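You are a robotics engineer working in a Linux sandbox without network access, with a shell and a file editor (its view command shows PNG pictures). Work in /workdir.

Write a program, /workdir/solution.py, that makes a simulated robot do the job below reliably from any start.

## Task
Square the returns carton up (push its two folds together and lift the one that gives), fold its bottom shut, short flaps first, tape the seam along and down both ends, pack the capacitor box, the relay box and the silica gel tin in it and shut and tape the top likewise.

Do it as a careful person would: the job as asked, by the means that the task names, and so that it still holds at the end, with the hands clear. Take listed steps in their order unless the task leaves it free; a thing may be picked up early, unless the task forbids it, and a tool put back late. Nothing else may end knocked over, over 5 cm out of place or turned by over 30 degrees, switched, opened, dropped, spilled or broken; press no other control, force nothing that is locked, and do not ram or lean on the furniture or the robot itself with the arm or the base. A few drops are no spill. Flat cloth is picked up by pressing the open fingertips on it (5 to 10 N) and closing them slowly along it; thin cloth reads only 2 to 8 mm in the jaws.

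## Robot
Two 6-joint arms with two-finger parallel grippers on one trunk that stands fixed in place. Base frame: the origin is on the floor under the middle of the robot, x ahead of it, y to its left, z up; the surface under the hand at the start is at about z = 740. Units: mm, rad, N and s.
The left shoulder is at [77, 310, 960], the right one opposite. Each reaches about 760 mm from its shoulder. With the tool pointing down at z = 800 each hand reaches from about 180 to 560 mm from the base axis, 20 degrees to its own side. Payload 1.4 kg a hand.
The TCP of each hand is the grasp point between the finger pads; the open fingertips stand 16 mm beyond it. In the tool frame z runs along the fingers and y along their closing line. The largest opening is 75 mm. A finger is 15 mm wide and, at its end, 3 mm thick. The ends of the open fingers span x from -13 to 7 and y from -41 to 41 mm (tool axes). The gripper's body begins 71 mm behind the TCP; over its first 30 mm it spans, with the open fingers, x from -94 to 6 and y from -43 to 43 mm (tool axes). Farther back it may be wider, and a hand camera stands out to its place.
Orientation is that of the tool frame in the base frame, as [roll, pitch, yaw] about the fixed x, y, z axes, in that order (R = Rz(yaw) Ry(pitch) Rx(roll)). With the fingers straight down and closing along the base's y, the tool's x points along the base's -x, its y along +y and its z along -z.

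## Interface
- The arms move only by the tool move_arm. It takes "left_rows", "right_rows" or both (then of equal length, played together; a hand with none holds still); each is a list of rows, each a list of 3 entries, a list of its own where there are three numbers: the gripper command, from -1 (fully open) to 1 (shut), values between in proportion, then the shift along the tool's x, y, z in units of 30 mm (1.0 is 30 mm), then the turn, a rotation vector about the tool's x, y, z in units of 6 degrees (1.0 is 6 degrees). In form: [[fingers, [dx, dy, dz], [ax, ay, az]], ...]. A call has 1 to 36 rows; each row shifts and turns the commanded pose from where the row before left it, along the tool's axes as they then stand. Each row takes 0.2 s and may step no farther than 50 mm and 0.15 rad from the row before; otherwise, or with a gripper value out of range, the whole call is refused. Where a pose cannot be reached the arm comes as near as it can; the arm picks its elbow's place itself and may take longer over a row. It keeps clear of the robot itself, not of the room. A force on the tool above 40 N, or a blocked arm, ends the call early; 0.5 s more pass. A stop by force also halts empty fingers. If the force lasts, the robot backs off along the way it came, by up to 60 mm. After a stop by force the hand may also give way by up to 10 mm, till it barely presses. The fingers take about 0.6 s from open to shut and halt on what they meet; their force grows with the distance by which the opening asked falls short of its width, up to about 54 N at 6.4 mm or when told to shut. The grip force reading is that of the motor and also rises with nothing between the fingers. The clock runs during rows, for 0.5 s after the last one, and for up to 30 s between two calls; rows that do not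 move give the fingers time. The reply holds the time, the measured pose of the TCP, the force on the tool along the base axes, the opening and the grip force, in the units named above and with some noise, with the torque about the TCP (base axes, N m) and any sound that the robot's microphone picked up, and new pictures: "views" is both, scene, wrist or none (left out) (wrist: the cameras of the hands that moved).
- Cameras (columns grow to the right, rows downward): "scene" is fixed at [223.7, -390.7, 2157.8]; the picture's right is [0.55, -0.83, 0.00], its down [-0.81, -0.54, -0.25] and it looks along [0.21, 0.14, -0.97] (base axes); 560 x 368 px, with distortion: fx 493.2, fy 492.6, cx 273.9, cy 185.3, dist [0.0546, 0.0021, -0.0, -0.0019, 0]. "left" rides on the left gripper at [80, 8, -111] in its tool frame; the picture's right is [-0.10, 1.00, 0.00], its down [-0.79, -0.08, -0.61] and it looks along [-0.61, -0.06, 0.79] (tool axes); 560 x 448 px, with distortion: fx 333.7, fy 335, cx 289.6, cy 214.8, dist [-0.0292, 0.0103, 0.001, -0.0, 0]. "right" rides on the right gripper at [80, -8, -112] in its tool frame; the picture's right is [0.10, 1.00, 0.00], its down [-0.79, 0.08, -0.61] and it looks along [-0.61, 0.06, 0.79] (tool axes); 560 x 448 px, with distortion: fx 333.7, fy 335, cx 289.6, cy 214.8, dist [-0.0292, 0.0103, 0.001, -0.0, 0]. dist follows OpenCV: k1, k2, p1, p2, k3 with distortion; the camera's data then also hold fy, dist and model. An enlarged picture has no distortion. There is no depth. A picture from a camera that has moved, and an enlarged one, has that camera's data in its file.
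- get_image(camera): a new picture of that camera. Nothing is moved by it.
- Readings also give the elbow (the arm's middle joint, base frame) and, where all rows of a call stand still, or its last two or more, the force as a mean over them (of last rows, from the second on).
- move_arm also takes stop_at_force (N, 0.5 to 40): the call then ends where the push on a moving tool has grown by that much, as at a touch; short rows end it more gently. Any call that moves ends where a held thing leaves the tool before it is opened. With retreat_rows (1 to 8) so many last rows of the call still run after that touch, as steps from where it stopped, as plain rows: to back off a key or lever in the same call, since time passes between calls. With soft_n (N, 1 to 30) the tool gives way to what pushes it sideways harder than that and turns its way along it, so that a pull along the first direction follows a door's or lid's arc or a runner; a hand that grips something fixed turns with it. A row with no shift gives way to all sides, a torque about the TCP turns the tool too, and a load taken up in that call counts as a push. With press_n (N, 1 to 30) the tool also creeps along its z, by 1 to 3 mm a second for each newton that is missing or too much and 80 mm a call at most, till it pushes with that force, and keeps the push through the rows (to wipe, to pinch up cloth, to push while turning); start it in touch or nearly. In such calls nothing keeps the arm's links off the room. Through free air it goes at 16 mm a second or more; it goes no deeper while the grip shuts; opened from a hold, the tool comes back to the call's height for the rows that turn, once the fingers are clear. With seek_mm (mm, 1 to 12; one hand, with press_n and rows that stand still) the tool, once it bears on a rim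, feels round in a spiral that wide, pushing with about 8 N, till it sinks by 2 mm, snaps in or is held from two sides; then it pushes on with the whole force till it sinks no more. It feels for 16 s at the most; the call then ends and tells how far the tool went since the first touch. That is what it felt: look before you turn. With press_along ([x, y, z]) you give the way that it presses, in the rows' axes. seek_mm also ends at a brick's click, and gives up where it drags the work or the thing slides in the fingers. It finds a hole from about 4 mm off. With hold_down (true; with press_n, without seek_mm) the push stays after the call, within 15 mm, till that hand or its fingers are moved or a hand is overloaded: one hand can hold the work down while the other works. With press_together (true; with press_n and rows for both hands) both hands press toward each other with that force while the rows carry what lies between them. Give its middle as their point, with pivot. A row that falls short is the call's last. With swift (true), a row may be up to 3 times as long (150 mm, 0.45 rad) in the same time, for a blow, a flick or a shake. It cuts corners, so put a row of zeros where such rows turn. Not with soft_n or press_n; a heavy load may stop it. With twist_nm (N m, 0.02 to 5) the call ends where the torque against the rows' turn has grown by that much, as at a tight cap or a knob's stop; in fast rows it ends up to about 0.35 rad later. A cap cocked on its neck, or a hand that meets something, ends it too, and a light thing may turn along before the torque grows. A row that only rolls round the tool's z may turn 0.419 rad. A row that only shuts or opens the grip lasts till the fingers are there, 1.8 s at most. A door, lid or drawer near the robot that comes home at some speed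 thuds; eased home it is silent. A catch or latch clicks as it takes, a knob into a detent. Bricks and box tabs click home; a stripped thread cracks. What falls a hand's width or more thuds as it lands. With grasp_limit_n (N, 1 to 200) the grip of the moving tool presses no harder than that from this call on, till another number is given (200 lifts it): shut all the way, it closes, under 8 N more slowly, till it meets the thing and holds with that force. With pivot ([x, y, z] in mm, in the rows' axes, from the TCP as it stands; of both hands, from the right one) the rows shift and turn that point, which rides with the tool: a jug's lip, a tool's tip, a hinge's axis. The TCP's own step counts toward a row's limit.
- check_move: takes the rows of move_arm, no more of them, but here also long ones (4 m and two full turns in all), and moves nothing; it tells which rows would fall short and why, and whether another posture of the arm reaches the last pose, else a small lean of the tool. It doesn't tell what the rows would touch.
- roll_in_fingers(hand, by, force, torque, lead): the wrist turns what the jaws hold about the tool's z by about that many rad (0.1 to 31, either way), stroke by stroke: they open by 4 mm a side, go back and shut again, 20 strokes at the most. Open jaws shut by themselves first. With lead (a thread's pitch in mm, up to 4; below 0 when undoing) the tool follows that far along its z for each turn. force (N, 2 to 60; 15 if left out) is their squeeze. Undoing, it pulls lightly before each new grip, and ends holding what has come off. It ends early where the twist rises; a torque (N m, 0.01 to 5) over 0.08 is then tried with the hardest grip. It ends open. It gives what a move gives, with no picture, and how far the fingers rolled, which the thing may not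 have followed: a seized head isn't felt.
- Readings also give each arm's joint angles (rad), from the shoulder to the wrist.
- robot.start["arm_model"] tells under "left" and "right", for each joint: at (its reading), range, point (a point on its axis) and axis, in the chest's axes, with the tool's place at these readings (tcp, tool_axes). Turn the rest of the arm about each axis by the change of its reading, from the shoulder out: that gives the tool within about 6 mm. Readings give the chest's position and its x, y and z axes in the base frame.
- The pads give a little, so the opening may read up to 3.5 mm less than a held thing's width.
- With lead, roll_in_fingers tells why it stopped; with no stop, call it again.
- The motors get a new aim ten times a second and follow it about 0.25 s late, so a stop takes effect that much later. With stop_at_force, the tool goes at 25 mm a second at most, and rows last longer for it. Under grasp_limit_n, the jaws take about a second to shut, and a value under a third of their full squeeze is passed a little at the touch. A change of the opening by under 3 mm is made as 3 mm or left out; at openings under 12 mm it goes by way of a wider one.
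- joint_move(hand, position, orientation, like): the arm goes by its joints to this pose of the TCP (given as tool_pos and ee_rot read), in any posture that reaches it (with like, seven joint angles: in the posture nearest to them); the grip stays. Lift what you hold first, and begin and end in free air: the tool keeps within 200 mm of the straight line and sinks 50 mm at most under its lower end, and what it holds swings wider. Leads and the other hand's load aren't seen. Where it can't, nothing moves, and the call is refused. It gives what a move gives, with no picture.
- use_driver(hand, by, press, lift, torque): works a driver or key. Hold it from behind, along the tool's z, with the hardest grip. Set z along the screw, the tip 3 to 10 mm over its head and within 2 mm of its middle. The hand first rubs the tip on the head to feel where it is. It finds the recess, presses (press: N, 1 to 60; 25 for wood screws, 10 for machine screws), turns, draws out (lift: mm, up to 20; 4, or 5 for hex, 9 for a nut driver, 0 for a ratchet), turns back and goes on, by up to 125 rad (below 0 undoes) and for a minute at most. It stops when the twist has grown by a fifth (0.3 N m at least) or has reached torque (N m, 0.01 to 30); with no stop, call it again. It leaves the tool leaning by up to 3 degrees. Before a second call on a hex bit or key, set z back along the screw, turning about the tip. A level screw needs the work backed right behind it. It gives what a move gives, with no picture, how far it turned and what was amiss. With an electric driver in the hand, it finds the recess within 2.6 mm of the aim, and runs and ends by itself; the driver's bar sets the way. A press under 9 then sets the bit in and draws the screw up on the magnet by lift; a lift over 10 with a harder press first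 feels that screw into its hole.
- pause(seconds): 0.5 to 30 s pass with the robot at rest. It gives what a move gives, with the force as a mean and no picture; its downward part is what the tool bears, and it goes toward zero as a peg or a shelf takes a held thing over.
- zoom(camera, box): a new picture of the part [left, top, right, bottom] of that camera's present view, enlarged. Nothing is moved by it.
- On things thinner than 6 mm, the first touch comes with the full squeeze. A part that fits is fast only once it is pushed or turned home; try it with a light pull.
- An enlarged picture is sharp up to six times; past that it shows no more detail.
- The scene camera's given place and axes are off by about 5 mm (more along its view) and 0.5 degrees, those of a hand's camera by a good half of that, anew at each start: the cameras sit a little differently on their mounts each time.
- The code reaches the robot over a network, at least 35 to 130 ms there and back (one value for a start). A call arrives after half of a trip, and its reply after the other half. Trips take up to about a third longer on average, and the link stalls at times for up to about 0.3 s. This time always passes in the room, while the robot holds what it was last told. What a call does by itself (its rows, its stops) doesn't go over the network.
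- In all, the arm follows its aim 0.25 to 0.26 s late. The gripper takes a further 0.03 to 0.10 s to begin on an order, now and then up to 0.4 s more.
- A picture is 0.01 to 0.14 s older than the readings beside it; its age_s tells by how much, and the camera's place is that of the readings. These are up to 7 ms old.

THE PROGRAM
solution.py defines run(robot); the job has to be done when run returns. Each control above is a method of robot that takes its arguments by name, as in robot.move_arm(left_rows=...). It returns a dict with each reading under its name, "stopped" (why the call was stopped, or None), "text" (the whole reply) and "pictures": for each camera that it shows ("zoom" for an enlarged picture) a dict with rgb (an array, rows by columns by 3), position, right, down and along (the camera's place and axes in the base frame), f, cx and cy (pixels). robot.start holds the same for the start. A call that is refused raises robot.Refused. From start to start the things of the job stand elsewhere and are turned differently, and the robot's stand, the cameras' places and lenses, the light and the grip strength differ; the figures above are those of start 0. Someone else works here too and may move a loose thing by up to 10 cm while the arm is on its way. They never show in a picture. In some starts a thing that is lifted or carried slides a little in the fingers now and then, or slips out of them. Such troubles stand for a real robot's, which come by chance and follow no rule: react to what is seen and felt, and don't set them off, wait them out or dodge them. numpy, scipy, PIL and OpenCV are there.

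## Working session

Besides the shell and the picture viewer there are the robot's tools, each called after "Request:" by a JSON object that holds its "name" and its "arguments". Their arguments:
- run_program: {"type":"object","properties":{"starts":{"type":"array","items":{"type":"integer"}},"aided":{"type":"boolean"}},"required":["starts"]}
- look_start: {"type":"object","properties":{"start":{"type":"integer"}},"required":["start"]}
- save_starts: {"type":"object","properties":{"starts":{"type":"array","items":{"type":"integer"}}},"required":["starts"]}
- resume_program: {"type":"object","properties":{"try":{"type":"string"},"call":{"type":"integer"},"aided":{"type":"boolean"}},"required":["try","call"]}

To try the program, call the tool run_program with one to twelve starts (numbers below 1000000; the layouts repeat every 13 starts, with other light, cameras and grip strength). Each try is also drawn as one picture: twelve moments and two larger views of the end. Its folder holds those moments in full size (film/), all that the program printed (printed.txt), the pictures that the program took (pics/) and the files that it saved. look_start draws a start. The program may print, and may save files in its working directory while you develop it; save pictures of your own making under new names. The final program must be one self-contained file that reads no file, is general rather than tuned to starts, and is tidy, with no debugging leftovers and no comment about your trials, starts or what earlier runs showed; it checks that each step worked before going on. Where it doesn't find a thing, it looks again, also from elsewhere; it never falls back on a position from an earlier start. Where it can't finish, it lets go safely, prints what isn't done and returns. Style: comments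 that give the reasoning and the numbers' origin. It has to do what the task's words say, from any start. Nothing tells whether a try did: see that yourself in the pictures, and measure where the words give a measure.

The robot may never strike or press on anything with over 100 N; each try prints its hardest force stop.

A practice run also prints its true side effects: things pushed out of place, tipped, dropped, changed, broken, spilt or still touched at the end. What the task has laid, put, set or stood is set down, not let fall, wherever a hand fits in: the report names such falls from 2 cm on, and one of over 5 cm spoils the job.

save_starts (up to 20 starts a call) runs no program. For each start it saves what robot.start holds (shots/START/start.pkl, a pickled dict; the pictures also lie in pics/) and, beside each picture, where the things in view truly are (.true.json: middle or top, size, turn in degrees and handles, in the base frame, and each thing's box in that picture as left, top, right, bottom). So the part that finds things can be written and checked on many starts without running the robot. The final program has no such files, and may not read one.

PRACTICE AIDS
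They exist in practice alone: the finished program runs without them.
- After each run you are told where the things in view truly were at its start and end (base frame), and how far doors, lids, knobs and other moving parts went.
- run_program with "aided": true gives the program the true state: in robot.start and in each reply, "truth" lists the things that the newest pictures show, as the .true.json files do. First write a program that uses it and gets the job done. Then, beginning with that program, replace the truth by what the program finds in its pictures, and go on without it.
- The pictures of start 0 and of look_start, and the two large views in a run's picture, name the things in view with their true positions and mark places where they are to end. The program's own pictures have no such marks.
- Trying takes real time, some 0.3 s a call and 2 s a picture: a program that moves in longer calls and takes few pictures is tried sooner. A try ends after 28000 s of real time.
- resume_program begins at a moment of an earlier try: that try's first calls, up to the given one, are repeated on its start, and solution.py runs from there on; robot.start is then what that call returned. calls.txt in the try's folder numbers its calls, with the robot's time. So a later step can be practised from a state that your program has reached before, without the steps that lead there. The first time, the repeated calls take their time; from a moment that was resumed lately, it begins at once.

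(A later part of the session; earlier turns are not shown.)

```bash
cd /workdir; cat src/b_motion.py src/i_packing.py
```

```text
# ----------------------------------------------------------------------------- motion
NOTHING = np.zeros((0, 4))


class Trouble(Exception):
    """A step did not work out."""


class Arms:
    """Moves the two arms, and keeps track of the commanded poses that rows start from."""

    def __init__(self, robot):
        self.robot = robot
        self.reading = robot.start
        self.command = {h: self.pose(h) for h in HANDS}
        self.grip = {h: float(np.clip(1 - self.width(h) / 37.5, -1, 1)) for h in HANDS}
        self.load = dict.fromkeys(HANDS, NOTHING)  # balls of what a hand carries
        self.unsure = set()  # hands whose commanded pose is known only roughly
        self.sounds = []
        self.random = np.random.default_rng(0)

    def as_read(self, hand):
        return vec(*self.reading[hand + "_tool_pos"]), Rotation.from_euler("xyz", self.reading[hand + "_ee_rot"]).as_matrix()

    def pose(self, hand):
        return corrected(hand, self.as_read(hand), JOINT_ERRORS[hand])

    def correct(self, hand, errors):
        self.command[hand] = corrected(hand, self.command[hand], errors - JOINT_ERRORS[hand])
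        JOINT_ERRORS[hand] = errors

    def point(self, hand, point=FINGERTIP):
        p, R = self.pose(hand)
        return p + R @ point

    def force(self, hand):
        return vec(*self.reading[hand + "_wrist_force"])

    def width(self, hand):
        return self.reading[hand + "_grip_width"]

    def joints(self, hand):
        return inverse(hand, *self.command[hand])[0]

    def balls(self, hand, q=None, grip=None):
        tool = np.vstack([hand_balls(hand, self.grip[hand] if grip is None else grip), self.load[hand]])
        return arm_balls(hand, self.joints(hand) if q is None else q, tool)

    def play(self, paths, settle=1, **options):
        """Runs paths (hand: one pose a row) together. Returns whether they ran to their end."""
        count = max(len(path) for path in paths.values()) + settle
        paths = {h: list(path) + [path[-1]] * (count - len(path)) for h, path in paths.items()}
        for first in range(0, count, 36):
            rows = {}
            for hand, path in paths.items():
                part = path[first:first + 36]
                told = [corrected(hand, pose, -JOINT_ERRORS[hand]) for pose in (self.command[hand], *part)]
                rows[hand + "_rows"] = [[self.grip[hand], (R0.T @ (p - p0) / 30).tolist(), (rotvec(R0.T @ R) / (6 * DEG)).tolist()]
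                                        for (p0, R0), (p, R) in zip(told, told[1:])]
                self.command[hand] = part[-1]
            self.reading = self.robot.move_arm(**rows, **options)
            self.sounds += re.findall("rip|snap|thud", str(self.reading.get("heard")))
            if self.reading["stopped"] or "out of reach" in self.reading["text"]:
                # The robot takes its command back to about where the tool has got to.
                # After a mishap it does so for both hands, even for one that was only pressing on something.
                mishap = re.search("left the tool|passed its limit", self.reading["text"])
                for hand in HANDS if mishap else paths:
                    self.command[hand] = self.pose(hand)
                    self.unsure.add(hand)
                return False
        return True

    def move(self, *stations, step=20.0, swing=0.1, settle=1, **options):
        """Straight lines through stations ({hand: pose}); the hands reach each one together.
        step (mm) and swing (rad) are the most that a row of 0.2 s covers."""
        paths = {h: [self.command[h]] for h in stations[0]}
        for station in stations:
            legs = {h: (p - paths[h][-1][0], rotvec(paths[h][-1][1].T @ R)) for h, (p, R) in station.items()}
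            n = int(max(max(np.linalg.norm(d) / step, np.linalg.norm(w) / swing) for d, w in legs.values())) + 1
            for hand, (d, w) in legs.items():
                p, R = paths[hand][-1]
                paths[hand] += [(p + d * i / n, R @ Rotation.from_rotvec(w * i / n).as_matrix())
                                for i in range(1, n + 1)]
        return self.play({h: path[1:] for h, path in paths.items()}, settle, **options)

    def wait(self, seconds):
        self.reading = self.robot.pause(seconds=seconds)

    def shifted(self, hand, by):
        p, R = self.command[hand]
        return p + by, R

    def fingers(self, grips, rows=3, **options):
        self.grip.update(grips)
        self.play({h: [self.command[h]] for h in grips}, rows - 1, **options)

    def make_up(self, hand):
        """Makes up for the millimetres by which the soft arm has come to rest beside its aim."""
        short = (self.command[hand][0] - self.pose(hand)[0]) * vec(1, 1, 0)
        if np.linalg.norm(short) > 3:
            self.move({hand: self.shifted(hand, short)}, step=5)

    def land(self, hand, level, drop=50, force=6):
        """Lowers a hand until it meets something at about this level, and gives its fingertips' height."""
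        p, R = self.command[hand]
        for share in (1, 1.7, 2.4):
            self.move({hand: (p - drop * Z, R)}, step=2.5, stop_at_force=share * force)
            self.command[hand] = vec(p[0], p[1], self.command[hand][0][2]), R  # a touch leaves it on its line
            if self.point(hand)[2] < level + 9:  # higher up, the joints' friction may have passed for a touch
                break
        return self.point(hand)[2]

    def room(self, hand, p, R, boxes, grip=None, other=None, pinched=()):
        """How comfortable poses are, in mm: the least of the clearance (the fingertips, which
        are to touch things, aside) and the reach margin, with 0.01 rad counted as 1 mm.
        In a pinch, the fingers are clear of all but the boxes that are pinched."""
        q, spare = inverse(hand, p, R)
        room, within = 100 * spare, spare > 0
        if within.any():
            balls = self.balls(hand, q[within], grip)
            gaps = np.minimum(np.delete(arm_gaps(hand, balls, boxes), [] if pinched else FINGERTIP_BALLS, -1).min(-1),
                              box_gaps(balls, pinched)[:, 2 * len(FINGER_BALLS):].min(-1))
            room[within] = np.minimum(room[within], gaps if other is None else np.minimum(gaps, ball_gap(balls, other) - 10))
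        return room

    def least_room(self, hand, poses, boxes, grip=None, other=None):
        return self.room(hand, *stack(poses), boxes, grip, other).min()

    def easiest(self, hand, options, poses, boxes, grip=None, enough=10.0):
        """The first of the options whose poses leave enough room, or else the one that leaves most."""
        return max(options, key=lambda option: min(enough, self.least_room(hand, poses(option), boxes, grip)))

    def route(self, hand, goal, other, boxes, margin):
        """Joint angles of a way to `goal` that keeps clear of the boxes and the other arm's balls,
        and its clearances. It is direct if it can be, else found by a two-tree random search and
        shortened. Like a rubber band, it is then pushed off whatever it passes closely."""
        start = self.joints(hand)

        def gaps(q):
            balls, spare = self.balls(hand, q), inverse(hand, *forward(hand, q)[:2])[1]
            return np.concatenate([arm_gaps(hand, balls, boxes), np.stack([ball_gap(balls, other) - 10, 1000 * spare], -1)], -1)

        def clearance(q):
            return gaps(q).min(-1)

        def spread(way, apart):
            marks = np.r_[0, np.cumsum(np.abs(np.diff(way, axis=0)).max(1))]
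            return np.array([np.interp(np.linspace(0, marks[-1], 3 + int(marks[-1] / apart)), marks, q) for q in np.transpose(way)]).T

        ends = [(forward(hand, q)[0], clearance(q) - 2) for q in (start, goal)]

        def free(*way):
            q = spread(way, 0.035)
            p = forward(hand, q)[0]
            # Near its ends the way may be as tight as those ends are.
            need = np.min([c + 0.2 * np.linalg.norm(p - e, axis=1) for e, c in ends], 0)
            return bool((clearance(q) >= np.minimum(need, margin)).all())

        trees = [[(start, None)], [(goal, None)]]
        way = [start, goal] if free(start, goal) else None
        for trial in range(1500):
            if way:
                break
            tree, far = trees[trial % 2], trees[1 - trial % 2]
            middle = start + (goal - start) * self.random.random()
            aim = np.clip(middle + self.random.normal(size=6) * vec(0.3, 0.4, 0.5, 0.6, 0.5, 0.5) * (1 + trial / 500),
                          LOW + 0.1, HIGH - vec(0.1, 0.1, 0.5, 0.1, 0.2, 0.1))
            aim[2], aim[4] = max(aim[2], 0.45), max(aim[4], -1.33)
            near = min(tree, key=lambda node: np.abs(node[0] - aim).sum())
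            aim = near[0] + (aim - near[0]) * min(1.0, self.random.uniform(0.1, 0.7) / np.abs(aim - near[0]).max())
            if not free(near[0], aim):
                continue
            tree.append((aim, near))
            meet = min(far, key=lambda node: np.abs(node[0] - aim).sum())
            if free(aim, meet[0]):
                halves = []
                for node in (tree[-1], meet):
                    halves.append([])
                    while node:
                        halves[-1].append(node[0])
                        node = node[1]
                way = (halves[0][::-1] + halves[1])[::-1 if trial % 2 else 1]
        if not way:
            raise Trouble("no clear way for the %s arm" % hand)
        for _ in range(30 if len(way) > 2 else 0):
            i, j = sorted(self.random.choice(len(way) - 1, 2, replace=False))
            a = way[i] + (way[i + 1] - way[i]) * self.random.random()
            b = way[j] + (way[j + 1] - way[j]) * self.random.random()
            if free(a, b):
                way = way[:i + 1] + [a, b] + way[j + 1:]
        band = spread(way, 0.07)
        for _ in range(20 if clearance(band).min() < 40 else 0):
            crowding = np.exp(-gaps(band[1:-1, None] + 0.01 * np.eye(7, 6)).clip(min=0) / 9).sum(-1)
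            slope = crowding[:, :6] - crowding[:, 6:]
            band[1:-1] += 0.3 * np.diff(band, 2, axis=0) - 0.02 * slope / (np.linalg.norm(slope, axis=1, keepdims=True) + 0.04)
            way = band.copy() if free(*band) else way
        way = spread(way, 0.004)
        return way, clearance(way)

    def reset(self, hand):
        """Rows are steps, so an error in the commanded pose would last. A move by joints sets it anew."""
        p, R = corrected(hand, self.command[hand], -JOINT_ERRORS[hand])
        self.unsure.remove(hand)
        with contextlib.suppress(self.robot.Refused):
            self.reading = self.robot.joint_move(hand=hand, position=p.tolist(), like=list(self.reading[hand + "_joint angles"]),
                                                 orientation=Rotation.from_matrix(R).as_euler("xyz").tolist())

    def travel(self, goals, boxes, grips=None, margin=22.0, step=42.0):
        """Takes hands through free air to their goal poses, one after the other, or together
        where their ways allow it. The grips change before the hands set off."""
        ways, ends = {}, {}
        for hand, goal in goals.items():
            ends[hand], spare = inverse(hand, *goal)
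            if spare < 0:
                raise Trouble("a pose is out of the %s arm's reach" % hand)
        for hand in self.unsure & set(goals):
            self.reset(hand)
        wait = 2 * any(self.grip[hand] != grip for hand, grip in (grips or {}).items())
        self.grip.update(grips or {})
        # A hand whose goal is still taken up by the other arm goes second.
        for hand in sorted(goals, key=lambda h: -ball_gap(self.balls(h, ends[h]), self.balls(OTHER[h]))):
            other = OTHER[hand]
            fine, clear = self.route(hand, ends[hand], self.balls(other, ends[other] if ways else None), boxes, margin)
            ps, Rs = forward(hand, fine)[:2]
            length = np.maximum(np.linalg.norm(np.diff(ps, axis=0), axis=1) / step,
                                np.linalg.norm(rotvec(np.swapaxes(Rs[:-1], 1, 2) @ Rs[1:]), axis=1) / 0.125)
            # The arm follows late and so cuts corners, the less the slower it goes.
            length = np.r_[0, np.cumsum(length / np.clip(clear[1:] / 50, 0.4, 1))]
            marks = np.linspace(0, length[-1], 2 + int(length[-1]))[1:]
            ways[hand] = np.vstack([fine[[0] * wait], fine[np.searchsorted(length, marks[:-1])], ends[hand]])
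        count = max(len(q) for q in ways.values())
        both = [self.balls(h, q[np.minimum(np.arange(count), len(q) - 1)]) for h, q in ways.items()]
        together = len(both) == 2 and ball_gap(*both).min() > 40
        for group in [list(ways)] if together else [[h] for h in ways]:
            if not self.play({h: list(zip(*forward(h, ways[h])[:2])) for h in group}):
                raise Trouble("an arm was stopped on its way")


class Packing(Bench):
    """Packs the goods. The right hand reaches into the carton; the left one passes it what lies too far."""
    # Places (u, v) on the carton's floor that the hand can reach between the upright flaps.
    SLOTS = {"capacitor box": (-42, -29), "relay box": (-42, 40), "silica gel tin": (58, -12)}
    LEANS = (0, 10, 20, 30, 40, 50, -15)

    def hold_rooms(self, hand, goods, holds, boxes):
        """The room for each hold (columns) on each of some goods (rows), on it and above it."""
        p, R = stack(good.pose(hold) for good in goods for hold in holds)
        rooms = [self.arms.room(hand, p + by, R, boxes, -1) for by in (0 * Z, 50 * Z, R @ vec(20, 0, -75))]
        return np.min(rooms, 0).reshape(len(goods), len(holds))

    def best_hold(self, hand, good, lean, boxes):
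        """The best hold with this lean, and its worth: the room, less a share for being askew.
        Jaws that are up to 24 degrees off a box's sides still pull it straight as they shut."""
        headings = range(0, 360, 15) if good.round else [way + off for way in (0, 180) for off in (0, -12, 12, -24, 24)]
        holds = list(itertools.product(headings, [lean], (0, -10, 10, -20, 20)))
        askew = [0.35 * abs(side) + 0.3 * abs(wrap(heading, 180)) * (not good.round) for heading, _, side in holds]
        worth = np.minimum(self.hold_rooms(hand, [good], holds, boxes)[0], 15) - askew
        return worth.max(), holds[worth.argmax()]

    def slot(self, name):
        """The places that a good passes on its way down into the carton, where it ends in its slot."""
        carton, (u, v), height = self.carton, self.SLOTS[name], Good.SIZES[name][2]
        return [Good(name, carton.at(u, share * v, 8 + height + up), carton.yaw + 90)
                for up, share in ((215, 0), (170, 0), (125, 0), (80, 0), (60, 1), (0, 1))]

    def find_good(self, name):
        """Looks for a good with the scene camera, and where that fails, with the left hand's."""
        self.goods[name] = None
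        self.eyes.make_way(grid(np.arange(260, 740, 40), np.arange(-80, 400, 40)), self.boxes())
        self.goods[name] = self.spot_good(self.eyes.view(), name)
        for x, y in ((480, 120), (630, 120), (630, 280), (480, 280), (330, 200), (340, 40), (560, -10)):
            if self.goods[name]:
                return
            spot = vec(x, y, TABLE_Z + 6 + Good.SIZES[name][2])
            good, score = match_rim(self.eyes.peer("left", spot, Z, self.boxes(), [210]), Good(name, spot, 0), 110, 2.0, 88)
            self.goods[name] = good if score > 0.55 else None
        self.expect(self.goods[name], "the %s is not to be found" % name)

    def take_good(self, hand, name, hold):
        arms, guess = self.arms, self.goods[name]
        p, R = guess.pose(hold)
        arms.travel({hand: (p + R @ vec(20, 0, -75), R)}, self.boxes(), {hand: -1})
        seen, score = match_solid(self.eyes.from_hand(hand), guess)
        self.confirm(score > 0.45, guess.top, name)
        x, y, _ = (seen.top - guess.top) * (score > 0.33)
        good = self.goods[name] = guess.moved(x, y)
        self.expect(arms.move({hand: good.pose(hold, 38)}, step=12), "the %s is out of reach" % name)
        arms.make_up(hand)
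        # The lower fingertip feels for what the good stands on; both then shut some 12 mm above that.
        tilt = 41 * abs(np.sin(hold[2] * DEG))
        level = good.top[2] - good.size[2] + tilt
        self.expect(arms.land(hand, level + 6, 75) < level + 24, "a finger came down on the %s" % name)
        arms.move({hand: arms.shifted(hand, (5 + max(12 - tilt, 0)) * Z)}, step=5)
        arms.fingers({hand: 1}, 7, grasp_limit_n=12)  # no harder than is good for a light box
        self.held[hand], arms.load[hand] = (good, hold), good.balls(hold)
        above = {hand: arms.shifted(hand, 55 * Z)}
        if not arms.move(above, step=8):  # a box that settles in the jaws ends the move as if it had left them
            arms.move(above, step=8)
        self.mind_good(hand)

    def mind_good(self, hand):
        good = self.held[hand][0]  # held askew, it reads wider than it is
        self.expect(-6 < self.arms.width(hand) - good.size[1] < 12, "the %s is not in the hand" % good.name)

    def put_good(self, hand, good, hold, away):
        """Lowers a good until it stands, and lets go. `away` is where the hand goes from there."""
        arms = self.arms
        arms.move({hand: good.pose(hold, 25)}, step=10)
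        arms.land(hand, good.top[2] - 18, 55)
        self.expect(arms.pose(hand)[0][2] - good.pose(hold)[0][2] < 22, "the %s came down on something" % good.name)
        self.expect(arms.width(hand) > 20, "the %s is not in the hand" % good.name)
        arms.fingers({hand: max(1 - (max(arms.width(hand), good.size[1]) + 10) / 37.5, -1)})
        del self.held[hand]
        arms.load[hand] = NOTHING
        arms.move({hand: arms.shifted(hand, 30 * Z)}, *[{hand: pose} for pose in away], step=15)

    def draw_out(self, good, boxes):
        """Drags a good that lies too far out, or hemmed in, to where the left hand can take it."""
        def worth(way):
            clear = min(box_gaps((good.top + share * way + good.rim()[0] - 15 * Z, 0), boxes).min() for share in (0.5, 1))
            return max(self.best_hold("left", good.moved(*way[:2]), lean, boxes)[0] for lean in (0, 20, 40)) + 10 * min(clear, 0)

        self.drag("left", good.top, 20, max((length * way for length in (40, 80) for way in CIRCLE[::4]), key=worth), 11)

    def pass_on(self, name, lean, boxes):
        """The left hand sets a good where the right one can take it with this lean."""
        good = self.goods[name]
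        places = [Good(name, vec(x, y, TABLE_Z + 4 + good.size[2]), yaw) for x in range(300, 511, 30) for y in range(-70, 171, 30)
                  for yaw in ([0] if good.round else range(0, 180, 30)) if x > self.table.near + 35]
        gaps = np.array([box_gaps((place.top + place.rim()[0] - 20 * Z, 0), boxes).min() for place in places])
        places = [place for place, gap in zip(places, gaps) if gap > max(min(gaps.max() - 5, 27), 10)] or [good]
        headings = range(0, 360, 45 if good.round else 180)
        taking = self.hold_rooms("right", places, [(heading, lean, 0) for heading in headings], boxes).max(1)
        # On the bare mat a good stands straighter than on the edge of the board.
        bare = np.array([self.table.gap(place.top + place.rim()[0]).min() > 0 for place in places])
        plans = []
        for own in self.LEANS:
            worth, hold = self.best_hold("left", good, own, boxes)
            # A good that comes down tilted by 12 degrees turns flat in the jaws.
            holds = [(heading, own - tilt, 0) for tilt in (0, 12) for heading in headings]
            putting = self.hold_rooms("left", places, holds, boxes).clip(max=18) - [0.4 * (own - lean) for _, lean, _ in holds]
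            scores = np.minimum(np.minimum(putting.max(1), taking), 18) + 4 * bare
            best = scores.argmax()
            plans.append((min(worth + 6, scores[best]) + 0.2 * worth - 0.03 * abs(own), hold, scores[best], places[best], holds[putting[best].argmax()]))
        _, hold, room, place, put = max(plans, key=lambda plan: plan[0])
        if self.hold_rooms("left", [good], [hold], boxes) < -2:
            self.draw_out(good, boxes)
            raise Trouble("the %s had to be drawn within reach" % name)
        if room < 7 and not self.stands_at(self.carton, FOLD_SPOTS[-3:]):
            self.bring(FOLD_SPOTS[-3:])
            raise Trouble("there was no room to pass the %s on" % name)
        self.take_good("left", name, hold)
        self.arms.travel({"left": place.pose(put, 55)}, self.boxes(), step=25)
        self.put_good("left", place, put, [place.pose(put, 70)])
        self.goods[name] = place

    def pack(self, name):
        arms = self.arms
        self.look()
        self.bring(FOLD_SPOTS)
        if self.trial or not self.goods[name]:
            self.find_good(name)
        way = self.slot(name)
        holds = list(itertools.product((0, 180), range(10, 36, 5), (0, -6, 6, -12, 12)))
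        rooms = arms.room("right", *stack(good.pose(hold) for good in way for hold in holds), self.carton.well(), -0.6).reshape(len(way), -1)
        # Brushing a flap from the inside does no harm, but coming down on its edge does.
        worth = np.minimum(rooms[:4].min(0), 20) + np.minimum(rooms[4:].min(0), 6) - np.abs(holds) @ vec(0, 0.05, 0.3)
        hold = holds[worth.argmax()]
        good, self.goods[name] = self.goods[name], None
        boxes, self.goods[name] = self.boxes(), good
        if self.best_hold("right", good, hold[1], boxes)[0] < 8:
            self.pass_on(name, hold[1], boxes)
        taking = self.best_hold("right", self.goods[name], hold[1], boxes)[1]
        wanted = arms.balls("right", inverse("right", *self.goods[name].pose(taking, 35))[0], -1)
        self.eyes.make_way(np.vstack([self.goods[name].top + 240 * CIRCLE, self.carton.rim()]), self.boxes(), ["left"], wanted)
        self.take_good("right", name, taking)
        arms.travel({"right": way[0].pose(hold)}, self.boxes(), step=25)
        self.mind_good("right")
        self.expect(self.still_there(), "the carton has been moved")
        self.expect(arms.move(*[{"right": good.pose(hold)} for good in way[1:4]], step=10, stop_at_force=12), "the hand met a flap's edge")
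        arms.move({"right": way[4].pose(hold)}, step=6)
        self.put_good("right", way[5], hold, [good.pose(hold) for good in way[4::-1]])
        del self.goods[name]
```

```bash
cd /workdir; grep -n "def " src/g_folding.py src/d_pictures.py src/a_geometry.py; sed -n '/def stand_up/,/def true_up/p' src/g_folding.py
```

```text
src/g_folding.py:6:    def square_up(self):
src/g_folding.py:10:            def will_do(flat):
src/g_folding.py:21:    def opened(flat):
src/g_folding.py:25:    def opening_room(self, flat):
src/g_folding.py:42:    def opening_spot(self):
src/g_folding.py:58:    def lift_fold(self, hardest):
src/g_folding.py:68:        def poses(angle, force=None, inward=0.0, out=0.0, up=0.0):
src/g_folding.py:80:        def swing(angles, step=12):
src/g_folding.py:87:        def buckle():
src/g_folding.py:99:        def span():
src/g_folding.py:126:    def take_flaps(self, grips):
src/g_folding.py:136:    def mind_flaps(self, hands):
src/g_folding.py:139:    def read_flaps(self, *sides):
src/g_folding.py:144:    def leave_flaps(self, carton, grips):
src/g_folding.py:150:    def pinch_rooms(self, hand, grips, stages):
src/g_folding.py:156:    def twist(self, farthest):
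src/g_folding.py:174:        def poses(carton, up=5.0):
src/g_folding.py:185:    def true_up(self):
src/g_folding.py:195:    def rising(self, lying):
src/g_folding.py:216:    def stand_up(self):
src/g_folding.py:233:    def place_for_folding(self):
src/g_folding.py:239:    def fingertip_on(self, hand, carton, side, alongs, stages, squarely=6):
src/g_folding.py:243:        def pose(stance, angle, off, up=0.0, force=0.0):
src/g_folding.py:257:    def flare(self):
src/g_folding.py:269:        def poses(angle, off, up=0.0, force=0.0):
src/g_folding.py:279:    def fold_short_flaps(self):
src/g_folding.py:292:        def state(angle):
src/g_folding.py:295:        def pose(hand, stance, angle, off=3.0):
src/g_folding.py:301:        def stance(hand, headings, slants, stages):
src/g_folding.py:312:        def poses(angle, off=3.0, turned=1.0):
src/g_folding.py:326:    def fold_long_flap(self, side):
src/g_folding.py:339:        def bend(*angles):
src/g_folding.py:343:        def back_of_fingers(heading, height):
src/g_folding.py:374:    def tip_over(self):
src/g_folding.py:390:        def frame(t):
src/g_folding.py:393:        def pose(hand, stance, where, t, out, force=0.0):
src/g_folding.py:399:        def room(hand, options, where, t, out):
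src/g_folding.py:409:        def poses(*stage):
src/g_folding.py:421:    def turn_over(self):
src/d_pictures.py:7:    def __init__(self, picture, cast=vec(0, 0, 0)):
src/d_pictures.py:17:    def carried(self, start, end):
src/d_pictures.py:23:    def pixels(self, points):
src/d_pictures.py:27:    def sees(self, points):
src/d_pictures.py:32:    def on_level(self, pixels, z):
src/d_pictures.py:37:    def sample(self, image, points):
src/d_pictures.py:41:    def tones(self, blur=0.8):
src/d_pictures.py:46:    def drawn(self, solids, balls=((), ())):
src/d_pictures.py:59:def grid(xs, ys, z=TABLE_Z):
src/d_pictures.py:63:def opened(mask, size):
src/d_pictures.py:68:def blobs(mask, least):
src/d_pictures.py:82:def colour_cast(view):
src/d_pictures.py:96:def colours(view):
src/d_pictures.py:104:def board_mask(view):
src/d_pictures.py:109:def red_mask(view):
src/d_pictures.py:115:def best_of(cost, steps, rounds=2):
src/d_pictures.py:125:def fit_outline(view, mask, guess, steps):
src/d_pictures.py:130:    def shape(by):
src/d_pictures.py:133:    def cost(by):
src/d_pictures.py:143:def card_patch(view, height):
src/d_pictures.py:151:def guess_flat(view):
src/d_pictures.py:156:def slot_side(view, flat):
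src/d_pictures.py:161:    def depth(carton):
src/d_pictures.py:169:def flap_angle(view, carton, side):
src/d_pictures.py:181:def tape_along(view, places):
src/d_pictures.py:189:def seam_places(carton):
src/d_pictures.py:195:def seam_taped(view, carton):
src/d_pictures.py:203:def pitch_of(view, carton):
src/d_pictures.py:216:def board_edge(view):
src/d_pictures.py:233:def outside(view, pixels, points):
src/d_pictures.py:241:def fit_joints(shots, flat):
src/d_pictures.py:249:    def misfits(unknowns):
src/d_pictures.py:257:    def cost(scaled, within):
src/d_pictures.py:270:def match_gun(view):
src/d_pictures.py:293:def edge_tensor(tones, seen):
src/d_pictures.py:301:def edge_strength(tensor, a, b):
src/d_pictures.py:306:def good_colour(name, tones):
src/d_pictures.py:311:def match_rim(view, guess, reach, cell, spin=10):
src/d_pictures.py:323:    def at(image, points):
src/d_pictures.py:327:    def scores(tops, yaw):
src/d_pictures.py:344:def match_solid(view, guess, reach=34):
src/d_pictures.py:351:    def at(pixels):
src/d_pictures.py:354:    def scores(tops, yaw):
src/d_pictures.py:378:    def __init__(self, view, carton):
src/d_pictures.py:393:    def update(self, view, carton):
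src/d_pictures.py:408:    def gap(self, points):
src/a_geometry.py:23:def vec(*a):
src/a_geometry.py:27:def unit(v):
src/a_geometry.py:31:def turn(axis, rad):
src/a_geometry.py:38:def rotvec(R):
src/a_geometry.py:42:def wrap(degrees, period=360):
src/a_geometry.py:46:def stack(poses):
src/a_geometry.py:51:def down(heading=0.0, lean=0.0, side=0.0, roll=0.0):
src/a_geometry.py:74:def shoulder(hand):
src/a_geometry.py:78:def forward(hand, q):
src/a_geometry.py:94:def inverse(hand, p, R):
src/a_geometry.py:120:def corrected(hand, pose, by):
src/a_geometry.py:127:def place(hand, R, point, where, force=None, weights=(), stiffness=STIFFNESS):
src/a_geometry.py:140:def tip(hand, R, where, force=None):
src/a_geometry.py:158:def hand_balls(hand, grip):
src/a_geometry.py:163:def arm_balls(hand, q, tool_balls):
src/a_geometry.py:173:def box(centre, size, R=np.eye(3)):
src/a_geometry.py:177:def box_gaps(balls, boxes):
src/a_geometry.py:187:def ball_gap(a, b):
src/a_geometry.py:198:def arm_gaps(hand, balls, boxes):
    def stand_up(self):
        if self.carton.pitch > 45:
            return
        self.square_up()
        self.shove(self.free_spot(self.carton, FOLD_SPOTS + 25 * X), lambda lying: self.rising(lying)[0] > -2)
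        lying = self.carton
        _, hand, grip, way = self.rising(lying)
        self.eyes.make_way(np.array([c.outline() for c in way]), self.boxes(), [OTHER[hand]])
        self.take_flaps({hand: (*grip, -15)})
        # Carried a little high, the lower edge slides without catching on the mat.
        poses = [c.pinch(*grip) for c in (*way[1:], way[-1])]
        self.arms.move(*[{hand: (p + up * Z, R)} for (p, R), up in zip(poses, (3, 8, 12, 12, 12, 12, 10, 6, 0))], step=15)
        self.carton = way[-1].but(pitch=90, flaps=OPEN)
        self.leave_flaps(way[-1], {hand: grip})
        self.look(lying, skew=8)
        self.expect(self.carton.pitch > 45, "the carton did not stand up")

    def place_for_folding(self):
        if self.carton.under == OPEN and not any(self.carton.flaps[1::2]):
            self.true_up()
        else:
            self.bring(FOLD_SPOTS)

    def fingertip_on(self, hand, carton, side, alongs, stages, squarely=6):
        """Chooses how a fingertip pushes a flap, 65 mm from its hinge and preferably at the first of some
        places along it. Gives the poses for that: by the flap's angle, the tip's distance outside it, its
        lift and its force."""
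        def pose(stance, angle, off, up=0.0, force=0.0):
            heading, lean, tilt, along = stance
            hinge, half, out, normal = carton.flap(side, angle)
            return tip(hand, down(carton.yaw + heading, lean, tilt),
                       hinge + 65 * out - off * normal + np.multiply.outer(along, unit(half)) + up * Z, force * normal if force else None)

        options = vec(*itertools.product(range(-120, 106, 15), range(-3, 79, 9), range(-36, 37, 9), alongs))
        rooms = np.min([self.arms.room(hand, *pose(options.T, *stage), self.others() + carton.bent(side, stage[0]).boxes(), 1,
                                       self.arms.balls(OTHER[hand])) for stage in stages], 0)
        # The flat side of a finger holds on the board, whereas its narrow edge slips.
        edgewise, _, square = np.abs(carton.flap(side, stages[1][0])[3] @ pose(options.T, 0, 0)[1]).T
        best = np.argmax(np.minimum(rooms, 12) - 8 * edgewise + squarely * np.minimum(square, 0.9) - 0.1 * np.abs(options[:, 3] - alongs[0]))
        return functools.partial(pose, options[best])

    def flare(self):
        """Standing the carton up leaves the far flap leaning in, and a few degrees of that block the short
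        flaps. The right hand holds the near flap, and the left fingertip pushes the far one out."""
        arms, carton = self.arms, self.carton
        grips = list(itertools.product([NEAR], (0, 25, 50), range(-45, 46, 15), (1, -1), (0, -8)))
        rooms = self.pinch_rooms("right", grips, [(carton, 60), (carton, 0)])
        grip = grips[np.argmax(np.minimum(rooms, 15) - np.abs(grips) @ vec(0, 0.02, 0.03, 0, 0.3))]
        self.eyes.make_way(carton.outline(), self.boxes(), ["left"])
        self.take_flaps({"right": grip})
        p, R = carton.pinch(*grip)
        pose = self.fingertip_on("left", carton, FAR, (40, 55, 25), ((0, -38, 48), (0, -38), (0, -13), (-26, -13)))

        def poses(angle, off, up=0.0, force=0.0):
            return {"left": pose(angle, off, up, -force), "right": place("right", R, 0 * Z, p, -force * carton.v - 2 * Z)}

        arms.travel({"left": pose(0, -38, 48)}, self.boxes(), {"left": 1})
        self.expect(arms.move(poses(0, -38), poses(0, -3), poses(-13, -3, 0, 4), poses(-26, -3, 0, 6), step=8, settle=8), "a finger met a flap's edge")
        arms.move(poses(-5, -3), poses(0, -38), poses(0, -38, 48), step=12)
        self.leave_flaps(carton, {"right": grip})
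        self.carton = carton.bent(FAR, -2)
        self.look(skew=5)

    def fold_short_flaps(self):
        """A fingertip on each short flap pushes it in beyond square, so that it stays nearly shut.
        Pushing off the middle, toward the sharp corners, squares a skewed carton on the way."""
        if self.carton.flaps == OPEN:
            self.place_for_folding()
            self.flare()
        self.place_for_folding()
        arms, carton = self.arms, self.carton
        # Over the goods there is room for 115 degrees: the flap's edge then comes down to 64 mm.
        farthest = 115 if carton.under == SHUT else 125
        aside = np.clip(0.7 * (90 - carton.skew), -19, 19)

        @functools.cache
        def state(angle):
            return carton.but(skew=np.interp(angle, (0, 25), (carton.skew, 90))).bent(LEFT, angle).bent(RIGHT, angle)

        def pose(hand, stance, angle, off=3.0):
            heading, tilt, slant = stance
            hinge, half, out, normal = state(angle).flap(LEFT if hand == "left" else RIGHT)
            R = turn(carton.v, -SIDE[hand] * slant * DEG) @ turn(carton.u, tilt * DEG) @ down(carton.yaw - heading * SIDE[hand])
            return tip(hand, R, hinge + 66 * out - off * normal + aside * unit(half))

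        def stance(hand, headings, slants, stages):
            other_half = box(carton.at(200 * SIDE[hand], 0, 300), (400, 600, 600), carton.frame)
            return vec(*arms.easiest(hand, itertools.product(headings, (10, 20, 0, 30), slants),
                                     lambda stance: [pose(hand, stance, *stage) for stage in stages],
                                     self.others() + state(farthest).boxes() + [other_half], 1, 12))

        # Squeezed from end to end, the sleeve shears unless the fingertips hold on the flaps, as only
        # their flat sides do. From 55 degrees on the flaps brace it, and the hands turn to fit in it.
        first = {h: stance(h, (0, 15), (30, 40, 20), ((0, 45), (0,), (30,), (55,))) for h in HANDS}
        last = {h: stance(h, (60, 75, 90, 45, 105, 30), (20, 10, 30, 40), ((65, 30), (90,), (farthest,))) for h in HANDS}

        def poses(angle, off=3.0, turned=1.0):
            return {h: pose(h, first[h] + turned * (last[h] - first[h]), angle, off) for h in HANDS}

        arms.travel(poses(0, 45, 0), self.boxes(), dict(left=1, right=1))
        self.expect(self.still_there(), "the carton has been moved")
        way = [poses(angle, turned=np.interp(angle, (55, 95), (0, 1))) for angle in np.linspace(0, farthest, 14)]
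        self.expect(arms.move(*way, step=7), "a short flap is blocked")
        arms.wait(20)
        arms.move(*[poses(angle) for angle in np.linspace(farthest, 65, 5)], poses(65, 30), step=12)
        self.carton = state(75)
        self.read_flaps(LEFT, RIGHT)
        self.expect(min(self.carton.flaps[1::2]) > 45, "a short flap stands open")
        self.carton = self.carton.bent(LEFT, 75).bent(RIGHT, 75)

    def fold_long_flap(self, side):
        """The left hand takes a long flap by its corner, with the fingers along it, and bends it in. For the
        first one, the right hand holds the short flaps down meanwhile, or their edges would block it.
        From 69 degrees on the lower jaw would meet the wall, and a push no longer slides the light carton.
        So the right fingertip takes over and holds the flap flat; let go, it rests at about 50 degrees."""
        if self.trial:
            self.read_flaps(side)
        if self.carton.flaps[side] > 44:
            return
        self.bring(FOLD_SPOTS)
        arms, carton, s = self.arms, self.carton, 1 if side == FAR else -1
        grip, held = (side, 103 * s, -74 * s, -s), carton.bent(LEFT, 88).bent(RIGHT, 88).bent(side, 69)

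        def bend(*angles):
            way = [{"left": carton.bent(side, max(angle, carton.flaps[side])).pinch(*grip)} for angle in angles]
            self.expect(arms.move(*way, step=12), "a long flap is blocked")

        def back_of_fingers(heading, height):
            # Leaning by 39 degrees, the fingers' sloping backs lie level across both flaps.
            R = down(carton.yaw + heading, 39, 0, 180)
            return place("right", R, vec(-53, 0, -25), carton.at(0, -38, carton.top() - 6 + height))

        self.take_flaps({"left": grip})
        if side == FAR and carton.flaps[FAR] < 25:
            swept = [carton.bent(FAR, angle).flap_box(FAR) for angle in (0, 16, 32, 48)]
            heading = arms.easiest("right", range(92, 50, -6), lambda o: [back_of_fingers(o, up) for up in (48, -12)],
                                   self.others() + swept, 1, 15)
            arms.travel({"right": back_of_fingers(heading, 48)}, self.boxes(), {"right": 1})
            arms.move({"right": back_of_fingers(heading, -12)}, step=7)
            bend(*range(0, 49, 8))
            arms.move({"right": back_of_fingers(heading, 45)}, step=10)
        else:
            bend(*range(0, 49, 8))
        bend(55, 62, 69)
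        self.carton = held.bent(side, 27)
        pose = self.fingertip_on("right", held, side, (-25 * s, -5 * s), ((69, 40), (69, 13), (90, 13), (90, 13, 60)), 40)
        arms.travel({"right": pose(69, 40)}, self.others() + held.boxes(), {"right": 1})
        # The fingertip has to bear the flap before the jaws leave it, or they would drag the carton along.
        arms.move({"right": pose(69, 3)}, {"right": pose(74, 1, force=6.5)}, step=5, settle=3)
        self.leave_flaps(held.bent(side, 62), {"left": grip})
        arms.move(*[{"right": pose(angle, 1, force=7)} for angle in (80, 86, 92)], step=4, settle=2)
        arms.wait(12)
        p, R = arms.pose("right")
        arms.move(*[{"right": (p + up * Z + s * out * carton.v, R)} for up, out in ((0, 0), (25, 4), (70, 25))], step=10)
        self.carton = held.bent(side, 52)
        self.read_flaps(side)
        self.expect(self.carton.flaps[side] > 44 - self.trial, "a long flap stands open")

    def tip_over(self):
        """Lifts the carton between two fingertips, which press its end walls toward the open end.
        Its weight swings that end toward the robot and up. Upside down, it is taken off the middle
        of those walls, so as to fall the right way; it then hangs some 30 degrees short of upright.
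        It is set on its lowest edge and rolled down flat."""
        arms, before = self.arms, self.carton
        after = self.free_spot(before.but(pitch=90))
        aside = 18 if before.pitch < 0 else 4
        start, end = (c.middle + c.axes @ vec(aside / np.tan(c.skew * DEG), aside, 34) for c in (before, after))
        end, edge = end - 6 * Z, after.at(0, -89, -6)
        rolling = [edge + turn(after.u, back * DEG) @ (end - edge) for back in np.linspace(14 + 1.8 * aside, 0, 5)]
        clear = 12 + np.linalg.norm((before.outline() - start) @ np.c_[before.v, Z], axis=-1).max()
        first, last = (vec(x, y, TABLE_Z + clear) for x, y, _ in (start, rolling[0]))
        way = [*((first + t * (last - first), t) for t in np.linspace(0, 1, 5)), *((where, 1) for where in rolling)]
        stages = [(start, 0, 24), (start, 0, 0), *((where, t, 0) for where, t in way[::2]), (end, 1, 0), (end, 1, 28)]

        def frame(t):
            return turn(Z, t * (after.yaw - before.yaw) * DEG) @ before.frame

        def pose(hand, stance, where, t, out, force=0.0):
            heading, slant, by, at_last = stance
            R = frame(t) @ turn(X, (at_last + (1 - t) * by) * DEG) @ turn(Y, -SIDE[hand] * slant * DEG) @ down(90 + heading)
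            inward = SIDE[hand] * frame(t)[:, 0]
            return tip(hand, R, where - (124 + out) * inward, force * inward if force else None)

        def room(hand, options, where, t, out):
            boxes = self.others() + (before.boxes() if where is start else [box(where, (248, 400, 400), frame(t))])
            return arms.room(hand, *pose(hand, options.T, where, t, out), boxes, 1)

        # The flat side of a finger holds best on the board, and the more the wrists turn along, the less the tips have to slip.
        options = vec(*itertools.product(range(0, 360, 20), (26, 38, 50), (0, 30, 60, 90), range(-30, 46, 15)))
        headings, slants, turns, _ = options.T
        worth = 0.05 * (np.minimum(turns, 60 - before.pitch) - np.abs(wrap(headings, 180))) - 0.02 * slants
        stances = {h: options[np.argmax(np.min([room(h, options, *stage) for stage in stages], 0).clip(max=12) + worth)] for h in HANDS}

        def poses(*stage):
            return {h: pose(h, stances[h], *stage) for h in HANDS}

        arms.travel(poses(*stages[0]), self.boxes(), dict(left=1, right=1))
        self.expect(self.still_there(), "the carton has been moved")
        arms.move(poses(start, 0, 4), poses(start, 0, 0, 8), step=6, settle=3)
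        self.expect(self.both_bear(dict(left=before.u, right=-before.u), 7), "the fingertips missed the carton")
        arms.move(*[poses(*stage, 0, 8) for stage in way[:5]], step=10, swing=0.07, settle=3)
        arms.move(*[poses(*stage, 0, 8) for stage in way[5:]], step=8, settle=2)
        arms.move(poses(end, 1, 10), poses(*stages[-1]), step=5)
        self.carton = after

    def turn_over(self):
        if self.carton.flaps == SHUT:
            self.carton = self.carton.but(pitch=-90, flaps=OPEN, under=SHUT)
        for _ in range(4):
            pitch = pitch_of(self.look(), self.carton)
            if pitch != self.carton.pitch:
                self.carton = self.carton.but(pitch=pitch)
                self.look()
            if pitch == 90:
                return
            self.bring(FOLD_SPOTS)
            self.tip_over()
        raise Trouble("the carton did not turn over")
```

```bash
cd /workdir; sed -n '/^class View/,/^def guess_flat/p' src/d_pictures.py; sed -n '/^def match_gun/,/^def /p' src/d_pictures.py
```

```text
class View:
    """A picture, freed of distortion, with its camera."""

    def __init__(self, picture, cast=vec(0, 0, 0)):
        self.position = vec(*picture["position"])
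        self.axes = np.c_[picture["right"], picture["down"], picture["along"]]
        self.K = vec([picture["f"], 0, picture["cx"]], [0, picture.get("fy", picture["f"]), picture["cy"]], [0, 0, 1])
        self.rgb = np.ascontiguousarray(picture["rgb"])
        if "dist" in picture:
            self.rgb = cv2.undistort(self.rgb, self.K, vec(*picture["dist"]))
        self.size, self.cast = vec(*self.rgb.shape[1::-1]), cast.astype(np.float32)
        self.hidden = np.zeros(self.rgb.shape[:2], bool)  # where the arms are in the way

    def carried(self, start, end):
        """The same picture, with its camera taken along from one pose of the hand to another."""
        view, R = copy.copy(self), end[1] @ start[1].T
        view.position, view.axes = end[0] + R @ (self.position - start[0]), R @ self.axes
        return view

    def pixels(self, points):
        p = (points - self.position) @ self.axes @ self.K.T
        return p[..., :2] / np.maximum(p[..., 2:], 1.0)

    def sees(self, points):
        p = self.pixels(points)
        column, row = np.moveaxis(np.clip(p, 0, self.size - 1).astype(int), -1, 0)
        return ((p >= 0) & (p <= self.size - 1)).all(-1) & ~self.hidden[row, column]

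    def on_level(self, pixels, z):
        """Where the rays through these pixels meet the level z."""
        rays = np.concatenate([pixels, np.ones_like(pixels[..., :1])], -1) @ np.linalg.inv(self.K).T @ self.axes.T
        return self.position + rays * (z - self.position[2]) / rays[..., 2:]

    def sample(self, image, points):
        p = self.pixels(points).astype(np.float32)
        return cv2.remap(image.astype(np.float32), p[..., 0], p[..., 1], cv2.INTER_LINEAR)

    def tones(self, blur=0.8):
        """log(red / green), log(blue / green), log(green). A colour cast only shifts these."""
        light = np.log(cv2.GaussianBlur(self.rgb.astype(np.float32), (0, 0), blur) + 4)
        return np.dstack([light[..., 0] - light[..., 1], light[..., 2] - light[..., 1], light[..., 1]]) - self.cast

    def drawn(self, solids, balls=((), ())):
        """Where convex solids (given by their corners) and balls lie in the picture."""
        mask = np.zeros(self.rgb.shape[:2], np.uint8)
        for points in solids:
            hull = cv2.convexHull(np.int32(np.clip(self.pixels(points), -9000, 9000) * 16))
            cv2.fillConvexPoly(mask, hull, 1, shift=4)
        for centre, radius in zip(*balls):
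            depth = (centre - self.position) @ self.axes[:, 2]
            if depth > 2 * radius:
                cv2.circle(mask, np.int32(self.pixels(centre)).tolist(), int(radius * self.K[0, 0] / depth), 1, -1)
        return mask


def grid(xs, ys, z=TABLE_Z):
    return np.stack(np.meshgrid(xs, ys, [z], indexing="ij"), -1)[:, :, 0]


def opened(mask, size):
    disc = cv2.getStructuringElement(cv2.MORPH_ELLIPSE, (size, size))
    return cv2.morphologyEx(mask.astype(np.uint8), cv2.MORPH_OPEN, disc) > 0


def blobs(mask, least):
    """The connected parts of a mask that have at least so many pixels, the largest first."""
    count, labels, stats, _ = cv2.connectedComponentsWithStats(mask.astype(np.uint8))
    areas = stats[:, cv2.CC_STAT_AREA]
    return [labels == i for i in np.argsort(-areas) if i and areas[i] >= least]


# The table as far as the arms work on it, in cells of 4 mm.
CELL = 4.0
MAP = grid(np.arange(140, 820, CELL), np.arange(-800, 500, CELL))
# The tones of the carton's board in a picture whose greys are neutral.
CARD_TONE = vec(0.17, -0.40, 0.0)


def colour_cast(view):
    """What has to be taken from a camera's tones to make greys neutral. The carton is the only
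    large tan thing on the table in front of the robot, so it serves as the reference."""
    places = grid(np.arange(200, 640, CELL), np.arange(-480, 150, CELL))
    tones = view.sample(view.tones(), places)[view.sees(places)]
    red, blue, light = tones.T
    card = (red - blue > 0.3) & (blue < -0.1) & (red > -0.15) & (red < 0.6) & (light > 4.4)
    if card.sum() < 500:
        raise Trouble("no carton in sight")
    for _ in range(3):
        card = (np.abs(tones - np.median(tones[card], 0)) < vec(0.1, 0.1, 0.4)).all(-1)
    return np.median(tones[card], 0) - CARD_TONE


def colours(view):
    """Masks of the tan board and of the orange tape."""
    red, blue, _ = np.moveaxis(view.tones(), -1, 0)
    scarlet = (red > 0.2) & (blue > -0.45 * red - 0.08)
    orange = (red > 0.15) & (blue < -0.68) & (red < -0.62 * blue)
    return (red > 0.01) & (blue < -0.2) & ~scarlet & ~orange, orange


def board_mask(view):
    """The carton's board, with any tape on it."""
    return np.logical_or(*colours(view))


def red_mask(view):
    """The gun's red in a hand's picture, where strong light bleaches it to a pale pink."""
    red, blue, light = np.moveaxis(view.tones(), -1, 0)
    return (red > np.interp(light, (5.0, 5.4), (0.22, 0.05))) & (blue > -0.45 * red - 0.06)


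def best_of(cost, steps, rounds=2):
    """The offsets, in the order of `steps`, that a simplex search finds to cost least."""
    best = np.zeros(len(steps))
    for scale in 0.3 ** np.arange(rounds):
        simplex = best + np.vstack([0 * best, scale * np.eye(len(steps))])
        best = minimize(lambda x: cost(x * steps), best, method="Nelder-Mead",
                        options=dict(initial_simplex=simplex, xatol=0.03, fatol=np.inf, maxfev=50 * len(steps))).x
    return best * steps


def fit_outline(view, mask, guess, steps):
    """Changes a thing's pose, by the named steps, until its outline covers a mask. Gives the
    thing and its misfit: the area where the two differ, as a share of its own."""
    votes = np.where(view.hidden, 0, np.where(mask, 1, -1)).astype(np.float32)

    def shape(by):
        return guess.moved(**dict(zip(steps, by)))

    def cost(by):
        return -cv2.sumElems(cv2.bitwise_and(votes, votes, mask=view.drawn(shape(by).outline())))[0]

    thing = shape(best_of(cost, vec(*steps.values())))
    inside = view.drawn(thing.outline()) > 0
    near = cv2.dilate(inside.astype(np.uint8), np.ones((41, 41))) > 0
    wrong = (inside & (votes < 0)).sum() + (near & ~inside & (votes > 0)).sum()
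    return thing, (wrong + 1) / ((inside & (votes > 0)).sum() + 1)


def card_patch(view, height):
    """The places, on a level so high above the table, of the largest patch of board."""
    patches = blobs(opened((view.sample(board_mask(view), MAP + height * Z) > 0.5) & (MAP[..., 0] < 760), 7), 800)
    if not patches:
        raise Trouble("the carton is not in sight")
    return MAP[patches[0]]


def guess_flat(view):
def match_gun(view):
    """The gun that best fits a picture, either way up, and its misfit. Its red parts tell its pose.
    The handle alone would fit either way round, so half of the roll round the hub has to be yellow too."""
    places = grid(np.arange(100, 1000, CELL), np.arange(-950, 200, CELL), TABLE_Z + 48)
    red, yellow = red_mask(view), board_mask(view)
    votes = [np.float32(np.where(view.sample(mask, places) > 0.5, 1, -0.6) * view.sees(places)) for mask in (red, yellow)]
    fits = []
    for side in (1, -1):
        matches = []
        for yaw in range(-180, 180, 10):
            gun, shapes = Gun(0, 0, yaw, side), np.zeros((2, 81, 81), np.float32)
            for part in gun.outline():
                cv2.fillConvexPoly(shapes[0], cv2.convexHull(np.int32(part[:, 1::-1] / CELL + 40.5)), 1)
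            shapes[1][tuple(np.int32(gun.circle(46)[:, :2].T / CELL + 40.5))] = 3
            scores = sum(cv2.filter2D(vote, -1, shape, borderType=cv2.BORDER_CONSTANT) for vote, shape in zip(votes, shapes))
            _, score, _, (j, i) = cv2.minMaxLoc(scores)
            matches.append((score, *places[i, j, :2], yaw))
        gun, misfit = fit_outline(view, red, Gun(*max(matches)[1:], side), dict(x=5, y=5, yaw=4))
        roll = view.sample(yellow, gun.circle(46)[None])[0][view.sees(gun.circle(46))]
        fits.append((gun, misfit + max(0.5 - (roll.sum() + 0.5) / (len(roll) + 1), 0)))
    return min(fits, key=lambda fit: fit[1])


def edge_tensor(tones, seen):
```

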